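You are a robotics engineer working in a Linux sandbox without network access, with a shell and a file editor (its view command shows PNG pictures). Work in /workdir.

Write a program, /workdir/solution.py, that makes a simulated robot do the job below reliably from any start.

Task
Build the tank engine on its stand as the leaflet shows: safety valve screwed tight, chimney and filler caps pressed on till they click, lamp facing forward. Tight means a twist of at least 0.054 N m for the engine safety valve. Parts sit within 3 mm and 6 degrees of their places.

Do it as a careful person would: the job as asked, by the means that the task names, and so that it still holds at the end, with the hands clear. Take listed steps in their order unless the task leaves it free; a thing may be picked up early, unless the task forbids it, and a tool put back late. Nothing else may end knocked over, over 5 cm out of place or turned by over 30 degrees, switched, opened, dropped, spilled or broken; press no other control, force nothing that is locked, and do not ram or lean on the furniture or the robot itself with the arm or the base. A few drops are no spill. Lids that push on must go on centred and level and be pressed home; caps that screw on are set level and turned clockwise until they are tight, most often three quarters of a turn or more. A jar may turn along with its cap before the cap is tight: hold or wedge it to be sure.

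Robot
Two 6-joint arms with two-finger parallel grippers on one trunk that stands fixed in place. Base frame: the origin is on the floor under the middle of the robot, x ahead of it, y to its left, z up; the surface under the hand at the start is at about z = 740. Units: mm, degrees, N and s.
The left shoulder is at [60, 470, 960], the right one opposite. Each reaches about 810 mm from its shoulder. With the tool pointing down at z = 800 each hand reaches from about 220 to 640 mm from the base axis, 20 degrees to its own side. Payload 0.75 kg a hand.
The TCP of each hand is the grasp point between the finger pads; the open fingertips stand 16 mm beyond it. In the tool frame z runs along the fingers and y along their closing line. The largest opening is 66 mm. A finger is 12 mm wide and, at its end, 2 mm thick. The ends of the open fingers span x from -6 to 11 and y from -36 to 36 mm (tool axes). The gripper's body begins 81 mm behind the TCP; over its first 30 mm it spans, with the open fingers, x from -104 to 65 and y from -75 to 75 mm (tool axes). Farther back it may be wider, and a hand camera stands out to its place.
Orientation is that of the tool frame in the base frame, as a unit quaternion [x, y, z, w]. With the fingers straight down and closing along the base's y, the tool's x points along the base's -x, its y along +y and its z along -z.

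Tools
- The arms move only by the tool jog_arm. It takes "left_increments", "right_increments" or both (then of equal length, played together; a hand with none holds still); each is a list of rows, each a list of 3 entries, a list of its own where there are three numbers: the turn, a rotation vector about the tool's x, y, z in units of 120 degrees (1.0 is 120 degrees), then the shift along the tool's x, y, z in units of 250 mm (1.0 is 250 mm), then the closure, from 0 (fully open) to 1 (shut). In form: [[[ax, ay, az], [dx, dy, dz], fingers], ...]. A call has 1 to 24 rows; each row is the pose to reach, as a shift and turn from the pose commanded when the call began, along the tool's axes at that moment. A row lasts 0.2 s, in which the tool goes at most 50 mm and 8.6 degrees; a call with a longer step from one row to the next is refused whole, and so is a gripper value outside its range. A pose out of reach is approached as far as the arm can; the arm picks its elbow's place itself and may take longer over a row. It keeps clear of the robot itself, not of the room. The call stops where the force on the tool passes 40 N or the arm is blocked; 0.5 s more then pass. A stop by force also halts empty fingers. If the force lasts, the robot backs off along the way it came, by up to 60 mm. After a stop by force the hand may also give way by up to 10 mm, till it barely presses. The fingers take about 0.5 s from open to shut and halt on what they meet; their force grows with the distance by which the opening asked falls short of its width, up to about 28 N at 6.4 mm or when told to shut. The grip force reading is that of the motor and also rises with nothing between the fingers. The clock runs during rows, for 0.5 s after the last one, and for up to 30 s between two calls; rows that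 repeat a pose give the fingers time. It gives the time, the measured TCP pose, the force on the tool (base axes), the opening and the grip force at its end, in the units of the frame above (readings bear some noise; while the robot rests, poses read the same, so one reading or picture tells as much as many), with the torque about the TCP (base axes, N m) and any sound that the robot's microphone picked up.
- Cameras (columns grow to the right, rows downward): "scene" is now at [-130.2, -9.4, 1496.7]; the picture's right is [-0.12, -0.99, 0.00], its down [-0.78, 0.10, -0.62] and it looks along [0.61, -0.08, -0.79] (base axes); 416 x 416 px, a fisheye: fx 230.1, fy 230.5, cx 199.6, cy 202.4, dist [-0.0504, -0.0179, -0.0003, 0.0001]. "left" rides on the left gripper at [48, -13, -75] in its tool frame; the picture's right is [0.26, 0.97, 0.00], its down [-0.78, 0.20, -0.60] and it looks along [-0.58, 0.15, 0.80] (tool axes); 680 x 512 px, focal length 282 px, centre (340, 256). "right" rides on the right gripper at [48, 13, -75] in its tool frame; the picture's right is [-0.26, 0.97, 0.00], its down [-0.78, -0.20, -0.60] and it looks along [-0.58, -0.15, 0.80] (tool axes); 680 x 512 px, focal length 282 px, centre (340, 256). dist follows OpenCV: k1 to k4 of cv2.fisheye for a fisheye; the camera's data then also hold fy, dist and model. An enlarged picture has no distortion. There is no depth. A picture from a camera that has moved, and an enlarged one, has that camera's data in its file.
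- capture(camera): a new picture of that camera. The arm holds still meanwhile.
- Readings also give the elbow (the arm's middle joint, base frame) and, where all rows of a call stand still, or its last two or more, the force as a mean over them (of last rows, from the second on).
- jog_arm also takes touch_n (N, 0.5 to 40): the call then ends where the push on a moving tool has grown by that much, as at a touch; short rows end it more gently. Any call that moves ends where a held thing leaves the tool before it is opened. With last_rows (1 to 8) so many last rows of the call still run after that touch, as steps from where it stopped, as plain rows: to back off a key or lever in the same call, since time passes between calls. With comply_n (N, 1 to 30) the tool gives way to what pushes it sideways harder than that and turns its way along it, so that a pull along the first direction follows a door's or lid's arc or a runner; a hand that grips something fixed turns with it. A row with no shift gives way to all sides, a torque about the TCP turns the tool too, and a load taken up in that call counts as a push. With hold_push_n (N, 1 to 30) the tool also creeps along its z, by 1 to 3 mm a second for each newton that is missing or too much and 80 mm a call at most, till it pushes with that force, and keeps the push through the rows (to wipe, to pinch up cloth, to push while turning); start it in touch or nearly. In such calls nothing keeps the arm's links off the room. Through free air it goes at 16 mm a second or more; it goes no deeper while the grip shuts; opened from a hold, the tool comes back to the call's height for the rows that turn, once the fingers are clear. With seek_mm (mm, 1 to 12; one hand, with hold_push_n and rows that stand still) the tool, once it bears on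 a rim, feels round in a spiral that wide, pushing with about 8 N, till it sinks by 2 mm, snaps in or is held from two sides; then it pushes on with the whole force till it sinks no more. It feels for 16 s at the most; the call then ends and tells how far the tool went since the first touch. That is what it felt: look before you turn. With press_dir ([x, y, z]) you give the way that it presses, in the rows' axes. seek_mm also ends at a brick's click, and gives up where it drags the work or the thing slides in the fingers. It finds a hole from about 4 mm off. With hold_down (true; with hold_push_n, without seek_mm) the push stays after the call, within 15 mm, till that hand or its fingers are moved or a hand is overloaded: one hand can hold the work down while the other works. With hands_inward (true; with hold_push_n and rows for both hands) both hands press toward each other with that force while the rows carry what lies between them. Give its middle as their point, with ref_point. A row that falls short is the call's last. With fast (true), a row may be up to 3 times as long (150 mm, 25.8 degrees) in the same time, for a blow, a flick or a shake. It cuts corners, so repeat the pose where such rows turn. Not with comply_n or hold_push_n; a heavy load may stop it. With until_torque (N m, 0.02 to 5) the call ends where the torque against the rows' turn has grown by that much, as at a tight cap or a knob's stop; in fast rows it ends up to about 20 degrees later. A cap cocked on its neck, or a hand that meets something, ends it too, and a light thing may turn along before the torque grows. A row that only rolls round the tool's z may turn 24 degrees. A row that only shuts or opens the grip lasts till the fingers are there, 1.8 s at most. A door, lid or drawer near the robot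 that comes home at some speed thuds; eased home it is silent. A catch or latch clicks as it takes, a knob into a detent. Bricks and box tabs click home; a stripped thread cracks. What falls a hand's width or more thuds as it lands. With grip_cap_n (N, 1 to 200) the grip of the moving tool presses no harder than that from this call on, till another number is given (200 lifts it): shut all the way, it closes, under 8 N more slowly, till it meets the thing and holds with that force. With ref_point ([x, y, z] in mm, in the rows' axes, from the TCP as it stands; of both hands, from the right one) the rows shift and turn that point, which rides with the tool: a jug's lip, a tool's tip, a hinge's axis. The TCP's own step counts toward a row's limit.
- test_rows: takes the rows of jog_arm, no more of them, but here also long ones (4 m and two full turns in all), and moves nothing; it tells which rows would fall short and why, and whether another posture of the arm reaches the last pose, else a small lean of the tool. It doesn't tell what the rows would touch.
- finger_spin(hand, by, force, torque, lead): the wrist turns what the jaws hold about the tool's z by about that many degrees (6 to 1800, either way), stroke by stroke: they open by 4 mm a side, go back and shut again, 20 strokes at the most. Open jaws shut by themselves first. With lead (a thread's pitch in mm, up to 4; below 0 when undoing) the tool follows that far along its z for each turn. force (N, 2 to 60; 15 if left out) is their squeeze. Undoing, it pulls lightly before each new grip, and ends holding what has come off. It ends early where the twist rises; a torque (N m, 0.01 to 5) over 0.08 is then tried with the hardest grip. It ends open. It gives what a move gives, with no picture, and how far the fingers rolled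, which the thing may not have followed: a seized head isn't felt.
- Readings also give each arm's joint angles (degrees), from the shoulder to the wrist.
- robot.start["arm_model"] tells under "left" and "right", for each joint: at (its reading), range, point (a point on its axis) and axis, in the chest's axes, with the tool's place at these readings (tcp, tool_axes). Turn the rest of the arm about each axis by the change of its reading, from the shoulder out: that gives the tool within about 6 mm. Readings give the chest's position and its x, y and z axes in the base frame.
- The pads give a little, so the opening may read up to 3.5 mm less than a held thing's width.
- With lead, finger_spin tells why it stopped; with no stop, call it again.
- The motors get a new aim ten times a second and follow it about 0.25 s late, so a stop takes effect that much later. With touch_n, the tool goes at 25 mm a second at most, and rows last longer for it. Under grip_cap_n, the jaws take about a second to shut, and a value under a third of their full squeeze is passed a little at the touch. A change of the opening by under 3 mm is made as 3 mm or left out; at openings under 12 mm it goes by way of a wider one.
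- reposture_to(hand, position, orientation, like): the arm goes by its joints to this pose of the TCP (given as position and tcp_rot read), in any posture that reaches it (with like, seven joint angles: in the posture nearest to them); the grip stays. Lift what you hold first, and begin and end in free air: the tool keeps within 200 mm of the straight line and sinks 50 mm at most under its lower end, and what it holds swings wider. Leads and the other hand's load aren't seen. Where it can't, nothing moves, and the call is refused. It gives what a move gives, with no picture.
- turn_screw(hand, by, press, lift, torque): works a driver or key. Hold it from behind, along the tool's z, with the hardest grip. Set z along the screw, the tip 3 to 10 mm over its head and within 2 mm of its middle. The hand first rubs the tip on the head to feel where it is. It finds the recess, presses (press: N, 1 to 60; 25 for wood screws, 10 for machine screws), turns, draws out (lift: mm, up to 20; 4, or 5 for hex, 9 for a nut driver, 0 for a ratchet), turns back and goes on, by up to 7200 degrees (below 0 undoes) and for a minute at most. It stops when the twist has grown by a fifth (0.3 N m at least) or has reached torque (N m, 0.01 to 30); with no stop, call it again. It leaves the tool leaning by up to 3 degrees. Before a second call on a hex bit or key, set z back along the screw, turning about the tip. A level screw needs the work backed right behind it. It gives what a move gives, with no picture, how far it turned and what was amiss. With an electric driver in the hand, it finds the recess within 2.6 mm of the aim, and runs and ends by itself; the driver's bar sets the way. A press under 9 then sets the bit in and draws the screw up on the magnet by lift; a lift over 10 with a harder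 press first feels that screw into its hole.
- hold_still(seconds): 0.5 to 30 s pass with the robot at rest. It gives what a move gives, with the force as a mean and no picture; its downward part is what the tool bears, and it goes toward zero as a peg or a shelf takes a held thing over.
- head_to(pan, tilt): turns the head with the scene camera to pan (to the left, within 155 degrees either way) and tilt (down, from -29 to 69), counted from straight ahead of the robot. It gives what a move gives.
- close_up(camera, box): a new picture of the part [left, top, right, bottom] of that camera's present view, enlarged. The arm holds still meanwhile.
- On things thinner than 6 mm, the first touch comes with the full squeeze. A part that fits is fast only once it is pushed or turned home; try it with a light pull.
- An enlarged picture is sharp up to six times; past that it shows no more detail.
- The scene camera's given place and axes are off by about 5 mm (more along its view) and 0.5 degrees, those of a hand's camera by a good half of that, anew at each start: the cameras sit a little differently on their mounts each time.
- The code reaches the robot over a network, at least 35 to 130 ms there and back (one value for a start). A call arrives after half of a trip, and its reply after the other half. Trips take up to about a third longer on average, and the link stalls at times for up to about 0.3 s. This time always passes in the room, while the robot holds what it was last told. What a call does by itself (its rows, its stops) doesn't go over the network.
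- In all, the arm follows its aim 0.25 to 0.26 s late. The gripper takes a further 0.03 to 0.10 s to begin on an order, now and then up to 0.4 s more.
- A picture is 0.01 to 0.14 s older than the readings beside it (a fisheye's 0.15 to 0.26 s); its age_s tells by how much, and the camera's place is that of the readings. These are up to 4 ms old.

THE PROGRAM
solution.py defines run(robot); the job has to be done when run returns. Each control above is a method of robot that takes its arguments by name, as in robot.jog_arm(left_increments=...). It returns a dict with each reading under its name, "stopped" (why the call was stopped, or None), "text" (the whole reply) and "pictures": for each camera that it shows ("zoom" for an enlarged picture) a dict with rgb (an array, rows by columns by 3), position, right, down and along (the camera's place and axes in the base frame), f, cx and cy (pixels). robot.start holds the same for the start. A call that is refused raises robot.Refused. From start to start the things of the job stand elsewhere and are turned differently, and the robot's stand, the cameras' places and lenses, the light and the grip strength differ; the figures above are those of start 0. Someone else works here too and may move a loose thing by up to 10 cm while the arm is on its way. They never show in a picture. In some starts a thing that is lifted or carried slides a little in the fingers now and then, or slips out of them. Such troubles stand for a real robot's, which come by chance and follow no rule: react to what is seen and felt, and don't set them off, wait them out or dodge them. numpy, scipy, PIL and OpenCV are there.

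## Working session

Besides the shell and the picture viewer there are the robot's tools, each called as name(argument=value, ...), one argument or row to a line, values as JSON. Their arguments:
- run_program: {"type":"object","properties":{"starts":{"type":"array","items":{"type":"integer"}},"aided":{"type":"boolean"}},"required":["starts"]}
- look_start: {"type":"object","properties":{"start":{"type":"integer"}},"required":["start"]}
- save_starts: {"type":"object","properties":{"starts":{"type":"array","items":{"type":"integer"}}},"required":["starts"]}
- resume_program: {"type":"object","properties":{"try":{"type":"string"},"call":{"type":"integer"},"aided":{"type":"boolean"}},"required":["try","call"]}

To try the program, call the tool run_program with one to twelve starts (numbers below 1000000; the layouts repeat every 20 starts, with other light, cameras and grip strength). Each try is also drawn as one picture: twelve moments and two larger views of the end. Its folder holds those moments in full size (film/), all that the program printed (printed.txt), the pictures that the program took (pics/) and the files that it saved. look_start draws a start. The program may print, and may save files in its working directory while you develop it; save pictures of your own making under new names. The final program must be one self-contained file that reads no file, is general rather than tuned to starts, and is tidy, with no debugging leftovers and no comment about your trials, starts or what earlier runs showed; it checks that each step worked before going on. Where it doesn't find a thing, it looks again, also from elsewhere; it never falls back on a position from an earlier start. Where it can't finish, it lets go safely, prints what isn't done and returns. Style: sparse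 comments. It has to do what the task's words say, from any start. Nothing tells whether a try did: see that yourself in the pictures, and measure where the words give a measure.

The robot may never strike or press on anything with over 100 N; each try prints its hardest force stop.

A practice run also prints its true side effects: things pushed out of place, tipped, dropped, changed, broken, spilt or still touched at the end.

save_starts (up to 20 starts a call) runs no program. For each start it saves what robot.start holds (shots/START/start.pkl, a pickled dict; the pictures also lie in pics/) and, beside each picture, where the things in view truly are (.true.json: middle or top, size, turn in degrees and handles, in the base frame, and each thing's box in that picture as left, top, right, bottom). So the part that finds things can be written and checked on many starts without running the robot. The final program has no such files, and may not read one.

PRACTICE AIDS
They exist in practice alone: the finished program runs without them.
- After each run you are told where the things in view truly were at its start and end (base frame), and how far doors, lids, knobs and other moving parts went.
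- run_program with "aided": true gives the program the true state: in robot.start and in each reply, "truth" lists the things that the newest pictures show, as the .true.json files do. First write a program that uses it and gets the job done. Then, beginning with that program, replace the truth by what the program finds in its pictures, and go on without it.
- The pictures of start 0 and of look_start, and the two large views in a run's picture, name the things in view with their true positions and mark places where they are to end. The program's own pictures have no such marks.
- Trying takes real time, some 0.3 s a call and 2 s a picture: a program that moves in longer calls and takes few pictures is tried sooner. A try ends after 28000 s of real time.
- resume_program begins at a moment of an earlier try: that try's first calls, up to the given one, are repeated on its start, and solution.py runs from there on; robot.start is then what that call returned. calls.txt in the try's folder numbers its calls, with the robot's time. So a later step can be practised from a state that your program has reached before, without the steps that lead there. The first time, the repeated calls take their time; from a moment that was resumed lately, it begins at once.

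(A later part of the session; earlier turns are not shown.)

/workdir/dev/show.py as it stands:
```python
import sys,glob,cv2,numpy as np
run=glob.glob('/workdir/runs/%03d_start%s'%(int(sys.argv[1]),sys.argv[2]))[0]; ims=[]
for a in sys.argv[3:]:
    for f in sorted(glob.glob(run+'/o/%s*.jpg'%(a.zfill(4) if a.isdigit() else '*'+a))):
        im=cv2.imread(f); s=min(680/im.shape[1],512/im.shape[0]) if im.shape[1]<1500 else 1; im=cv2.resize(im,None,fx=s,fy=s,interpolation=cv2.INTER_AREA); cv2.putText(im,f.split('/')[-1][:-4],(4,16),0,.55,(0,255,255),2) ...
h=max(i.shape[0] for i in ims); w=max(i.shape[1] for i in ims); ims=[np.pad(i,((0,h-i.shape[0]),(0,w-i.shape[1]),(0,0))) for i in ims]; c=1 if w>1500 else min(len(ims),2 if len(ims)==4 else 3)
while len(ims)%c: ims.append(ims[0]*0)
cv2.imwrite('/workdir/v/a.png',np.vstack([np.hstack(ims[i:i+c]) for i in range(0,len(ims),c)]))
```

View /workdir/v/b.png

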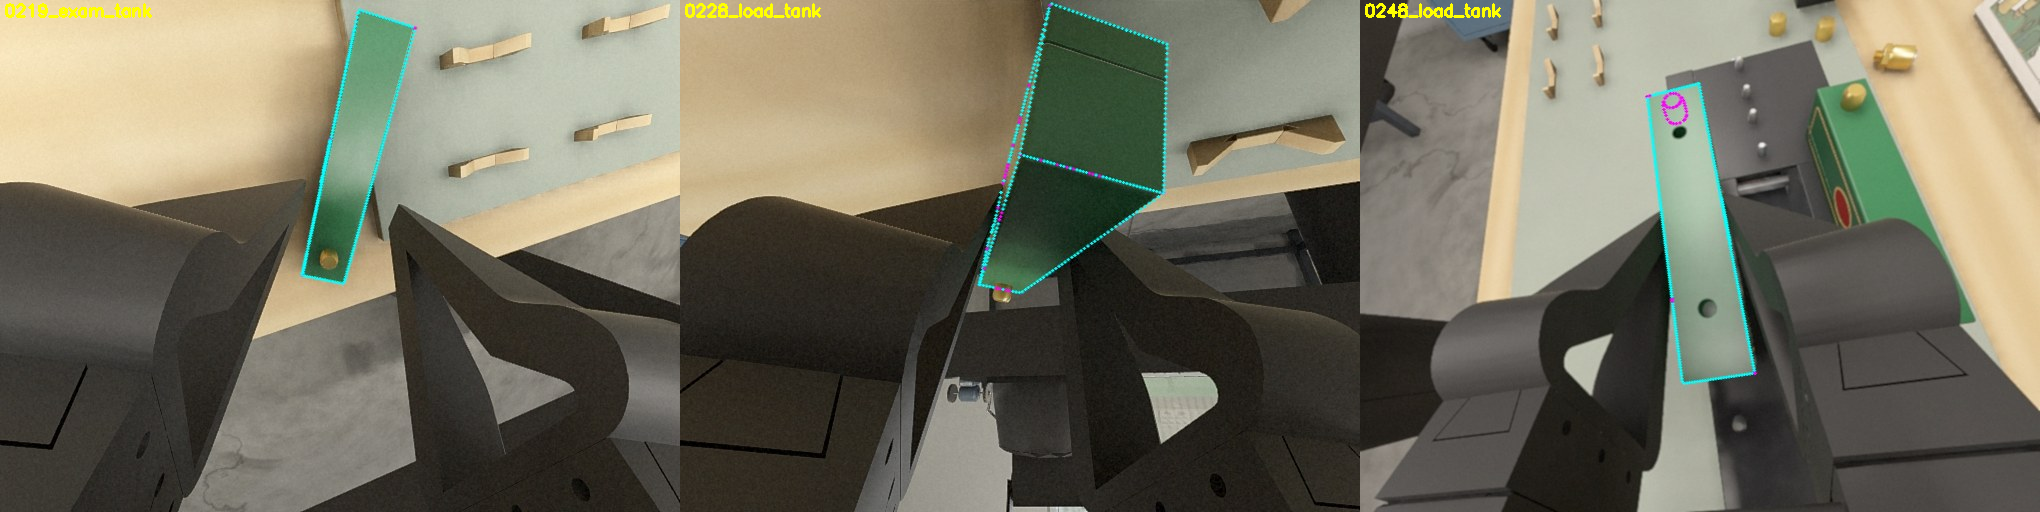

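View /workdir/v/a.png

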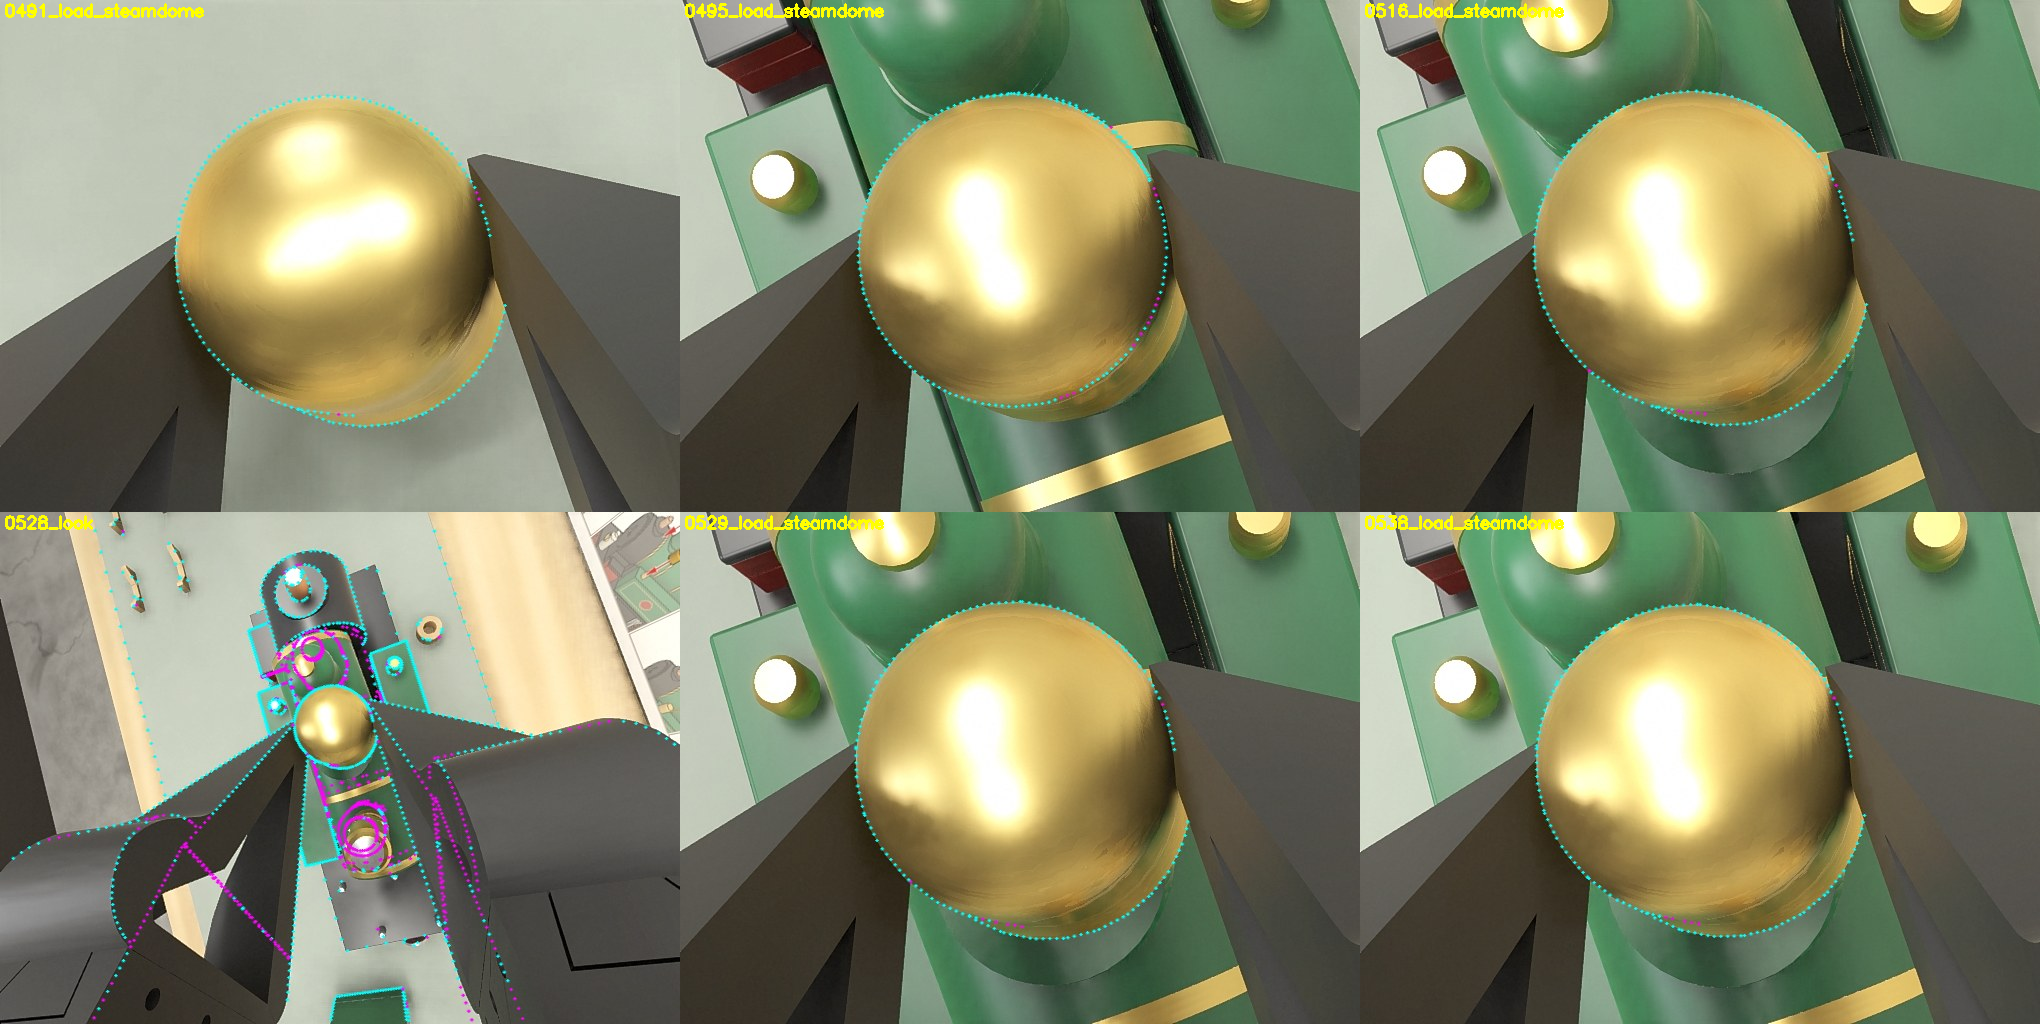

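```bash
cd /workdir && awk '$1>=776 && $1<=806' runs/024_start8/trace.txt | cut -c1-170; awk '$1>=925 && $1<=941' runs/024_start8/trace.txt | cut -c1-170; python3 - <<'EOF'
import pickle
L=pickle.load(open('/workdir/runs/024_start8/log.pkl','rb'))[0]
for n,t in L:
    if 789<=n<=801 or 928<=n<=938:
        h='left' if n<900 else None
        print(n,' '.join(l for l in t.split('\n') if l.startswith(('left_p','left_f','left_w','right_p','right_fo','heard')))[:400])
EOF
ls runs/024_start8/o | grep -E '^0(7[7-9]|80|37|24|55)' | tr '\n' ' '
```

```text
777 976s     follow cap [-0.2, 0.5, 0.0] q3 27 F 19
779 976s   load cap True m 0.68 sh 1.00 [-0.0, -0.1, -0.2, 0.5, 0.2, 0.2] w 14.00 truth-me [-0.3, -8.9, -1.4] t2 y-4.0
780 980s     follow cap [0.2, 0.1, 12.4] q3 23 F 12
781 982s     creep [0.7, 0.2, -0.8] [-0.1, -1.1, -0.2]
782 985s     follow cap [-1.7, -0.4, -9.2] q3 25 F 7
783 987s     creep [1.3, -2.3, 10.0] [-0.7, -0.8, 0.0]
784 991s     follow cap [4.8, -1.3, 21.8] q3 14 F 5
785 995s     creep [-1.4, 1.0, -9.7] [-0.7, -1.4, -0.8]
786 998s     follow cap [-0.5, -1.9, -7.7] q3 27 F 6
787 999s     creep [-0.5, 0.1, -3.8] [-0.4, -0.5, -0.2]
787 999s    settle 0.48 calls 8
788 1000s     creep [0.6, -0.9, 2.7] [-0.6, -0.9, -0.3]
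789 1002s     creep [0.5, -0.7, 0.4] [-0.5, -0.9, -0.4]
790 1003s     creep [-0.3, -0.2, -2.1] [-0.6, -0.9, -0.4]
792 1003s   load cap True m 0.70 sh 1.00 [0.0, 0.1, -0.2, -0.3, -1.9, -1.8] w 14.00 truth-me [0.0, -8.2, -1.4] t3 y-4.0
792 1003s >>> down [0.2, 0.5, 1.2] [1.4, -0.7, 0.2]
798 1009s    ! jog_arm ['heard: snap']
799 1010s >>> click False
801 1013s     follow None [-0.8, -1.4, -18.2] q3 34 F 18
803 1013s SEATED right filler cap m 0.01 [2.4, -0.2, -0.9] [0.2, -0.3, 0.2] truth-me [62.5, -10.8, -86.5] t90 y-89.0 cpu 78
804 1019s     follow None [1.2, 1.4, -0.4] q3 110 F 7
925 1058s     follow chimney [1.6, 1.2, 8.1] q3 48 F 5
926 1060s     creep [-0.3, 0.9, 1.7] [0.4, 0.2, -0.1]
926 1060s    settle 0.95 calls 8
927 1061s     creep [-1.1, -0.3, -0.4] [0.4, 0.2, 0.1]
928 1062s     creep [-0.6, -0.2, -1.9] [0.1, 0.3, 0.4]
930 1062s   load chimney True m 0.65 sh 0.94 [0.0, -0.0, -0.0, -2.2, -0.1, 1.2] w 14.80 truth-me [0.2, -8.2, -1.5] t2 y175.0
930 1062s >>> down [-0.1, 0.7, 2.5] [0.2, 0.5, -0.2]
931 1064s    ! jog_arm ['heard: snap']
937 1070s >>> click False
939 1074s     follow None [-1.1, -0.9, -0.8] q3 58 F 16
941 1074s SEATED chimney m 0.76 [-0.5, -0.5, 1.0] [-1.7, 1.4, -0.4] truth-me [-0.3, -8.4, -1.2] t0 y173.0 cpu 87
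789 left_position: [518.9, 25.0, 872.1] left_force: [12.3, -7.9, 0.2] left_ft_torque: [0.14, 0.13, -0.11] left_width: 14.0 right_position: [341.8, -539.3, 1030.5] right_force: [0.1, 0.5, -0.2]
790 left_position: [518.3, 25.4, 867.6] left_force: [15.1, -10.0, 2.2] left_ft_torque: [0.13, 0.09, -0.06] left_width: 14.0 right_position: [341.8, -539.3, 1030.5] right_force: [0.8, -0.3, -0.3]
793 left_position: [518.1, 26.0, 867.1] left_force: [15.2, -10.4, 10.6] left_ft_torque: [0.0, 0.07, -0.08] left_width: 14.0 right_position: [341.8, -539.3, 1030.5] right_force: [0.7, -0.8, -0.8]
794 left_position: [518.0, 26.0, 867.1] left_force: [4.5, -2.5, 10.1] left_ft_torque: [-0.09, -0.2, 0.12] left_width: 14.0 right_position: [341.8, -539.3, 1030.5] right_force: [0.6, -0.2, -1.0]
795 left_position: [518.0, 26.1, 867.0] left_force: [0.1, -0.8, 12.8] left_ft_torque: [-0.22, -0.1, 0.12] left_width: 14.0 right_position: [341.8, -539.3, 1030.5] right_force: [0.7, -0.5, 0.2]
796 left_position: [517.7, 26.7, 865.8] left_force: [-6.7, 4.0, 13.9] left_ft_torque: [-0.2, -0.24, 0.15] left_width: 14.0 right_position: [341.8, -539.3, 1030.5] right_force: [0.5, -0.5, -0.1]
797 left_position: [517.8, 26.8, 865.3] left_force: [15.1, -9.7, 20.7] left_ft_torque: [0.05, 0.13, -0.09] left_width: 14.0 right_position: [341.8, -539.3, 1030.5] right_force: [1.3, -0.2, 0.4]
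798 left_position: [518.1, 27.1, 864.3] left_force: [3.2, -3.8, 20.0] left_ft_torque: [0.09, -0.05, 0.02] left_width: 14.0 right_position: [341.8, -539.3, 1030.6] right_force: [0.2, 0.8, -0.6] heard: snap
799 left_position: [520.4, 23.9, 880.4] left_force: [-14.4, 9.5, -1.2] left_ft_torque: [0.01, -0.11, 0.1] left_width: 14.0 right_position: [341.8, -539.3, 1030.6] right_force: [0.6, 0.9, 0.4]
800 left_position: [520.5, 23.9, 880.3] left_force: [-1.4, 0.6, 0.9] left_ft_torque: [0.07, 0.04, -0.02] left_width: 24.0 right_position: [341.8, -539.3, 1030.6] right_force: [-0.3, 0.4, 0.1]
801 left_position: [523.4, 42.8, 898.7] left_force: [14.7, -10.9, -0.6] left_ft_torque: [-0.04, -0.15, 0.13] left_width: 24.0 right_position: [341.8, -539.3, 1030.6] right_force: [-0.1, 0.0, -1.6]
928 left_position: [338.0, 541.7, 1030.5] left_force: [1.8, -0.2, 0.4] left_ft_torque: [-0.03, -0.03, -0.01] left_width: 24.0 right_position: [472.3, 38.5, 893.5] right_force: [-1.3, -0.6, 3.2]
931 left_position: [338.0, 541.7, 1030.5] left_force: [2.2, 0.3, 1.1] left_ft_torque: [-0.02, -0.04, 0.01] left_width: 24.0 right_position: [472.2, 38.4, 891.9] right_force: [5.7, 12.9, 15.4] heard: snap
932 left_position: [338.0, 541.7, 1030.5] left_force: [1.6, -0.1, -1.0] left_ft_torque: [-0.04, -0.02, 0.04] left_width: 24.0 right_position: [472.2, 38.3, 891.7] right_force: [6.1, 12.4, 17.3]
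933 left_position: [337.9, 541.7, 1030.6] left_force: [1.1, -0.5, -1.1] left_ft_torque: [0.01, 0.0, 0.02] left_width: 24.0 right_position: [472.2, 38.3, 891.6] right_force: [2.7, 7.6, 20.0]
934 left_position: [337.9, 541.7, 1030.6] left_force: [0.3, 0.4, -1.3] left_ft_torque: [0.01, -0.01, 0.01] left_width: 24.0 right_position: [471.9, 37.9, 890.2] right_force: [4.2, 10.2, 21.6]
935 left_position: [337.9, 541.7, 1030.6] left_force: [1.4, 0.0, -1.0] left_ft_torque: [-0.03, 0.0, 0.0] left_width: 24.0 right_position: [471.2, 37.3, 885.9] right_force: [4.6, 11.3, 24.2]
936 left_position: [337.9, 541.7, 1030.7] left_force: [2.0, -0.3, -0.4] left_ft_torque: [0.0, -0.03, 0.03] left_width: 24.0 right_position: [471.1, 37.4, 885.9] right_force: [-1.9, -4.1, 27.2]
937 left_position: [337.9, 541.7, 1030.7] left_force: [1.2, 0.5, -0.1] left_ft_torque: [-0.04, -0.01, 0.0] left_width: 24.0 right_position: [472.3, 37.8, 887.0] right_force: [-5.1, -9.3, 0.2]
938 left_position: [337.9, 541.7, 1030.8] left_force: [0.4, 0.0, -0.7] left_ft_torque: [0.01, -0.01, 0.01] left_width: 24.0 right_position: [472.4, 37.9, 887.2] right_force: [-1.9, -3.7, 0.9]
0242_look.jpg 0243_seat_lamp.jpg 0370_look.jpg 0370_seat_boiler.jpg 0373_look.jpg 0375_exam_valve.jpg 0550_look.jpg 0551_load_steamdome.jpg 0554_look.jpg 0555_seat_steamdome.jpg 0557_look.jpg 0559_exam_bunker.jpg 0774_look.jpg 0775_load_cap.jpg 0778_look.jpg 0779_load_cap.jpg 0791_look.jpg 0792_load_cap.jpg 0802_look.jpg 0803_seat_rightfillercap.jpg 
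```

```bash
cd /workdir && python3 dev/show.py 24 8 0791_look 0792_load 0802_look 0375_exam 0243_seat 0559_exam; python3 dev/show.py 24 8 791 792 802 375 243 559
```

```text
(no output)
```

View /workdir/v/a.png

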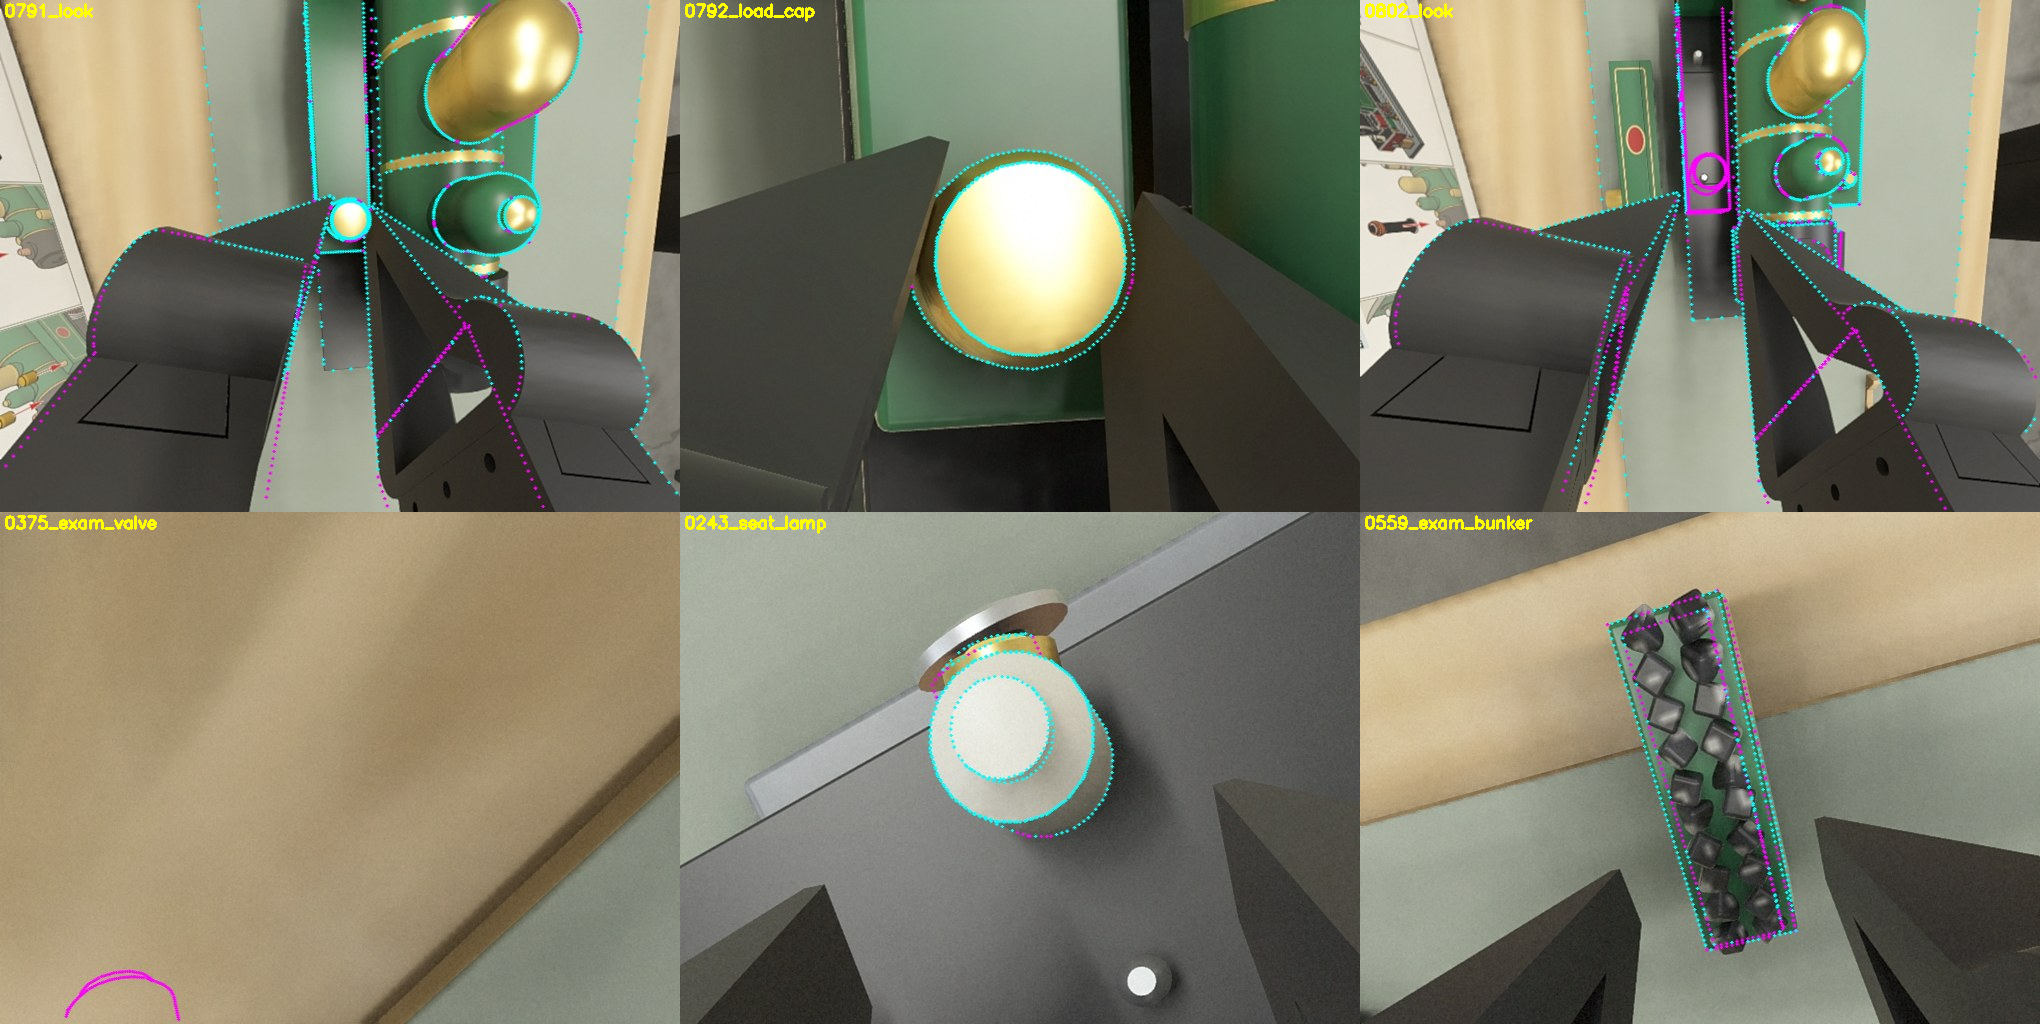

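```bash
cd /workdir; wc -l src/*.py dev/*.py; cat src/a_base.py src/b_shape.py
```

```text
   139 src/a_base.py
   152 src/b_shape.py
   193 src/c_models.py
   294 src/d_vision.py
   312 src/e_search.py
   250 src/f_arm.py
   285 src/g_scene.py
   241 src/h_plan.py
   262 src/i_build.py
    46 dev/b8.py
    57 dev/bundle.py
    33 dev/colour.py
    36 dev/det.py
    57 dev/dv.py
    66 dev/exp.py
    25 dev/farcap.py
    16 dev/fing.py
    25 dev/fric.py
    21 dev/gmm.py
    75 dev/hook.py
    21 dev/init8.py
    21 dev/init8b.py
    39 dev/kin0.py
    11 dev/lk.py
    41 dev/plan.py
     9 dev/plan2.py
    46 dev/reg.py
    17 dev/replay.py
    10 dev/setnum.py
    72 dev/sfm.py
    16 dev/sheet.py
     8 dev/show.py
     8 dev/t.py
    19 dev/view0.py
  2923 total
"""Builds the model tank engine on its stand, in the order of its leaflet."""
from collections import namedtuple
from functools import cache

import cv2
import numpy as np
from scipy.linalg import block_diag
from scipy.spatial import ConvexHull
from scipy.spatial.transform import Rotation

HANDS = ("left", "right")
UP = np.array([0.0, 0.0, 1.0])
RANDOM = np.random.default_rng(1)


# ---------------------------------------------------------------- frames

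def rot(vector):
    """Rotation matrix (or a stack of them) of a rotation vector in degrees."""
    vector = np.array(vector, float)
    return Rotation.from_rotvec(vector.reshape(-1, 3), degrees=True).as_matrix().reshape(vector.shape + (3,))


def rotvec(matrix):
    return Rotation.from_matrix(matrix).as_rotvec(degrees=True)


def about(axis, angle):
    return rot(np.multiply.outer(angle, np.eye(3)["xyz".index(axis)]))


def frame(R=np.eye(3), p=(0, 0, 0)):
    R, p = np.asarray(R, float), np.asarray(p, float)
    T = np.zeros(np.broadcast_shapes(R.shape[:-2], p.shape[:-1]) + (4, 4))
    T[..., :3, :3], T[..., :3, 3], T[..., 3, 3] = R, p, 1
    return T


def shift(x, y=None, z=None):
    return frame(p=x if y is None else (x, y, z))


def inv(T):
    R = np.swapaxes(T[..., :3, :3], -1, -2)
    return frame(R, -(R @ T[..., :3, 3:])[..., 0])


def apply(T, points):
    return np.asarray(points, float) @ T[:3, :3].T + T[:3, 3]


def unit(v):
    return v / np.maximum(norm(v), 1e-12)[..., None]


def norm(v):
    return np.sqrt(np.sum(np.square(v), -1))


def angle(a, b):
    return np.degrees(np.arccos(np.clip(np.sum(unit(a) * unit(b), -1), -1, 1)))


def swing(a, b):
    """The smallest rotation that takes direction a to b."""
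    axis = np.cross(a, b)
    if norm(axis) < 1e-9:
        axis = np.cross(a, np.eye(3)[np.argmin(np.abs(a))])
    return rot(unit(axis) * angle(a, b))


def turned(T, R, point):
    return frame(R, point - R @ point) @ T


def heading(T):
    return np.degrees(np.arctan2(T[1, 0], T[0, 0]))


# ---------------------------------------------------------------- arm kinematics

SHOULDER = {"left": np.array([60, 470, 960.1]), "right": np.array([60, -470, 960.1])}
MIRROR = {"left": np.array([-1, 1, 1, -1, 1, -1]), "right": np.ones(6)}
ELBOW_OFFSET, LINK, WRIST = 59.5, 300.0, 199.7
UPPER_ARM = np.hypot(ELBOW_OFFSET, LINK)
BEND = np.degrees(np.arctan2(ELBOW_OFFSET, LINK))
Q_LOW = np.array([-120, -60, 26, -150, 14, -170])
Q_HIGH = np.array([120, 69, 155, 150, 121, 170])
DOWN = np.diag([-1.0, 1.0, -1.0])


def chain(hand, q):
    """Tool pose, joint axes and points on them."""
    q = np.asarray(q, float)
    R = np.broadcast_to(np.eye(3), q.shape[:-1] + (3, 3))
    p = np.broadcast_to(SHOULDER[hand], q.shape[:-1] + (3,))
    links = {1: (ELBOW_OFFSET, 0, LINK), 2: (0, 0, LINK), 5: (0, 0, WRIST)}
    axes, points = [], []
    for j, axis in enumerate("zyyzyz"):
        axes.append(R[..., "xyz".index(axis)])
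        points.append(p)
        R = R @ about(axis, q[..., j])
        p = p + R @ np.array(links.get(j, (0, 0, 0)), float)
    return frame(R, p), np.stack(axes, -2), np.stack(points, -2)


def forward(hand, q):
    return chain(hand, q)[0]


def jacobian(hand, q):
    """Shift (mm) and turn (degrees) of the tool for a degree of each joint."""
    T, axes, points = chain(hand, q)
    return np.vstack([np.radians(np.cross(axes, T[:3, 3] - points)).T, axes.T])


def joints_for(hand, T):
    """Joint angles for a tool pose, elbow up; out of reach the elbow is straight."""
    w = T[..., :3, 3] - WRIST * T[..., :3, 2] - SHOULDER[hand]
    q1 = np.degrees(np.arctan2(w[..., 1], w[..., 0]))
    bend = np.arccos(np.clip((np.sum(w * w, -1) - UPPER_ARM ** 2 - LINK ** 2) / (2 * UPPER_ARM * LINK), -1, 1))
    lean = np.arctan2(np.hypot(w[..., 0], w[..., 1]), w[..., 2])
    q2 = np.degrees(lean - np.arctan2(LINK * np.sin(bend), UPPER_ARM + LINK * np.cos(bend))) - BEND
    q3 = np.degrees(bend) + BEND
    M = np.swapaxes(about("z", q1) @ about("y", q2 + q3), -1, -2) @ T[..., :3, :3]
    q4 = np.arctan2(M[..., 1, 2], M[..., 0, 2])
    q5 = np.arccos(np.clip(M[..., 2, 2], -1, 1))
    q6 = np.arctan2(M[..., 2, 1], -M[..., 2, 0])
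    return np.stack([q1, q2, q3, np.degrees(q4), np.degrees(q5), np.degrees(q6)], -1)


def joint_room(q):
    """Degrees to the nearest end of the comfortable joint range."""
    return np.minimum(q - Q_LOW, Q_HIGH - q).min(-1)


def camera_mount(hand):
    side = 1 if hand == "right" else -1
    return frame(about("z", 15 * side) @ about("y", -36.65) @ about("z", 90), (48.2, 13.0 * side, -74.6 - 0.5 * side))
from a_base import *


# ---------------------------------------------------------------- shapes made of convex pieces

def box(x0, x1, y0, y1, z0, z1):
    return np.array([(x, y, z) for x in (x0, x1) for y in (y0, y1) for z in (z0, z1)], float)


def lathe(profile, at=(0, 0, 0), axis="z", sides=28):
    """Corners of a body of revolution; the profile lists (radius, place along the axis)."""
    a = 2 * np.pi * np.arange(sides) / sides
    grow = 1 + (np.pi / sides) ** 2 / 6 if sides > 8 else 1
    p = np.array([(grow * r * np.cos(t), grow * r * np.sin(t), h) for r, h in profile for t in (a if r else [0])])
    return np.roll(p, {"z": 0, "x": 1, "y": 2}[axis], 1) + at


def prism(outline, lo, hi, axis="y"):
    """Corners of an outline drawn out along an axis."""
    return np.array([np.insert(np.array(p, float), "xyz".index(axis), h) for p in outline for h in (lo, hi)])


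class Shape:
    """A union of convex pieces, each given by its corners and its paint."""

    def __init__(self, pieces, bevel=0.0):
        self.corners = np.vstack([corners for corners, _ in pieces])
        self.paints, self.bevel = np.array([paint for _, paint in pieces]), bevel
        self.planes, self.balls, self.triangles = [], [], []
        ends, sides, owner, first = [], [], [], 0
        for k, (corners, _) in enumerate(pieces):
            hull = ConvexHull(corners)
            normals = hull.equations[:, :3]
            self.planes.append(np.unique(hull.equations.round(5) + 0.0, axis=0))
            middle = (corners.min(0) + corners.max(0)) / 2
            self.balls.append(np.r_[middle, norm(corners - middle).max()])
            self.triangles.append((corners[hull.simplices], normals))
            for c in range(3):
                other = hull.neighbors[:, c]
                keep = (other > np.arange(len(other))) & (np.sum(normals * normals[other], 1) < 0.99999)
                ends.append(np.delete(hull.simplices[keep], c, 1) + first)
                sides.append(np.stack([normals[keep], normals[other[keep]]], 1))
                owner.append(np.full(keep.sum(), k))
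            first += len(corners)
        self.balls, self.first_corner = np.array(self.balls), np.cumsum([0] + [len(corners) for corners, _ in pieces[:-1]])
        faces = [len(planes) for planes in self.planes]
        self.first_face = np.cumsum(faces) - faces
        self.face_paints, self.face_normals = np.repeat(self.paints, faces), np.vstack(self.planes)[:, :3]
        self.low, self.high = self.corners.min(0), self.corners.max(0)
        self.middle = (self.low + self.high) / 2
        self.radius = norm(self.corners - self.middle).max()
        ends, sides, owner = np.vstack(ends), np.vstack(sides), np.concatenate(owner)
        count = np.ceil(norm(self.corners[ends[:, 0]] - self.corners[ends[:, 1]]) / 12).astype(int)
        edge = np.repeat(np.arange(len(ends)), count)
        nth = np.arange(len(edge)) - np.repeat(np.cumsum(count) - count, count)
        self.ends, self.sides, self.owner = ends[edge], sides[edge], owner[edge]
        self.span = np.stack([nth, nth + 1], 1) / count[edge, None]
        self.sharp = np.sum(self.sides[:, 0] * self.sides[:, 1], 1) < 0.6
        a, b = self.corners[self.ends[:, 0]], self.corners[self.ends[:, 1]]
        self.segments = a[:, None] + (b - a)[:, None] * self.span[:, :, None]
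        self.inset = -bevel * self.sides.sum(1) * (self.sharp & (norm(b - a) > 6))[:, None]
        self._skins = {}

    def depth(self, points, within=1e3):
        """Distance of points from the shape, below 0 inside; never too large."""
        out = np.full(len(points), float(within))
        for planes, ball in zip(self.planes, self.balls):
            near = np.flatnonzero(np.sum((points - ball[:3]) ** 2, 1) < (ball[3] + within) ** 2)
            if len(near):
                out[near] = np.minimum(out[near], (planes[:, :3] @ points[near].T + planes[:, 3:]).max(0))
        return out

    def cast(self, eye, points):
        """How far along the rays from eye to points (1 at the point) the shape is met, and the face met."""
        rays = points - eye
        hit, face = np.full(len(points), np.inf), np.full(len(points), -1)
        to = self.balls[:, :3] - eye
        along = to @ unit(rays).T
        near = np.sum(to * to, 1)[:, None] - np.maximum(along, 0) ** 2 < self.balls[:, 3:] ** 2
        for k in np.flatnonzero(near.any(1)):
            i = np.flatnonzero(near[k])
            planes = self.planes[k]
            gap = planes[:, :3] @ eye + planes[:, 3]
            closing = -(planes[:, :3] / np.abs(gap + 1e-9)[:, None]) @ rays[i].T
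            front = np.flatnonzero(gap > 0)
            if len(front):
                last = closing[front].argmin(0)
                rate = closing[front[last], np.arange(len(i))]
                good = (rate > np.maximum(-closing[gap <= 0].min(0), 1 / hit[i]))
                hit[i[good]], face[i[good]] = 1 / rate[good], self.first_face[k] + front[last[good]]
        return hit, face

    def skin(self, count):
        """About so many even points of the outside, with their normals, pieces and the area of each."""
        if count not in self._skins:
            corners = np.vstack([t for t, _ in self.triangles])
            normals = np.vstack([n for _, n in self.triangles])
            piece = np.concatenate([np.full(len(n), k) for k, (_, n) in enumerate(self.triangles)])
            area = np.cumsum(norm(np.cross(corners[:, 1] - corners[:, 0], corners[:, 2] - corners[:, 0])) / 2)
            k = np.arange(count) + 0.5
            i = np.searchsorted(area, k / count * area[-1])
            u = (k[:, None] * [0.7548777, 0.5698403]) % 1
            u = np.where(u.sum(1, keepdims=True) > 1, 1 - u, u)
            p = corners[i, 0] + np.einsum("nk,nkj->nj", u, corners[i, 1:] - corners[i, :1])
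            out = self.depth(p + 0.05 * normals[i], 1) > 0
            self._skins[count] = p[out], normals[i][out], piece[i][out], area[-1] / count
        return self._skins[count]


class Body:
    """Anything with a pose: a part, a tool or a camera. It rides on its carrier, if it has one."""

    def __init__(self, kind, shape, local, carrier=None):
        self.kind, self.shape, self.local, self.carrier = kind, shape, local, carrier
        self.rivals = []

    @property
    def T(self):
        return self.carrier.T @ self.local if self.carrier else self.local

    @T.setter
    def T(self, T):
        self.local = inv(self.carrier.T) @ T if self.carrier else T

    @property
    def middle(self):
        return apply(self.T, self.shape.middle) if self.shape else self.T[:3, 3]

    def at(self, T):
        return Body(self.kind, self.shape, T)

    def rides_on(self, other):
        return self is other or (self.carrier is not None and self.carrier.rides_on(other))


def first_hit(eye, points, bodies):
    """How far along the rays from eye to points a body is met, and its paint there."""
    hit, paint = np.full(len(points), np.inf), np.full(len(points), -1)
    rays = unit(points - eye)
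    for body in bodies:
        to = body.middle - eye
        i = np.flatnonzero(to @ to - np.maximum(rays @ to, 0) ** 2 < body.shape.radius ** 2)
        if len(i):
            back = inv(body.T)
            t, face = body.shape.cast(apply(back, eye), apply(back, points[i]))
            nearer = t < hit[i]
            hit[i[nearer]], paint[i[nearer]] = t[nearer], body.shape.face_paints[face[nearer]]
    return hit, paint


def in_sight(eye, points, bodies, slack=0.4):
    return first_hit(eye, points, bodies)[0] > 1 - slack / norm(points - eye)
```

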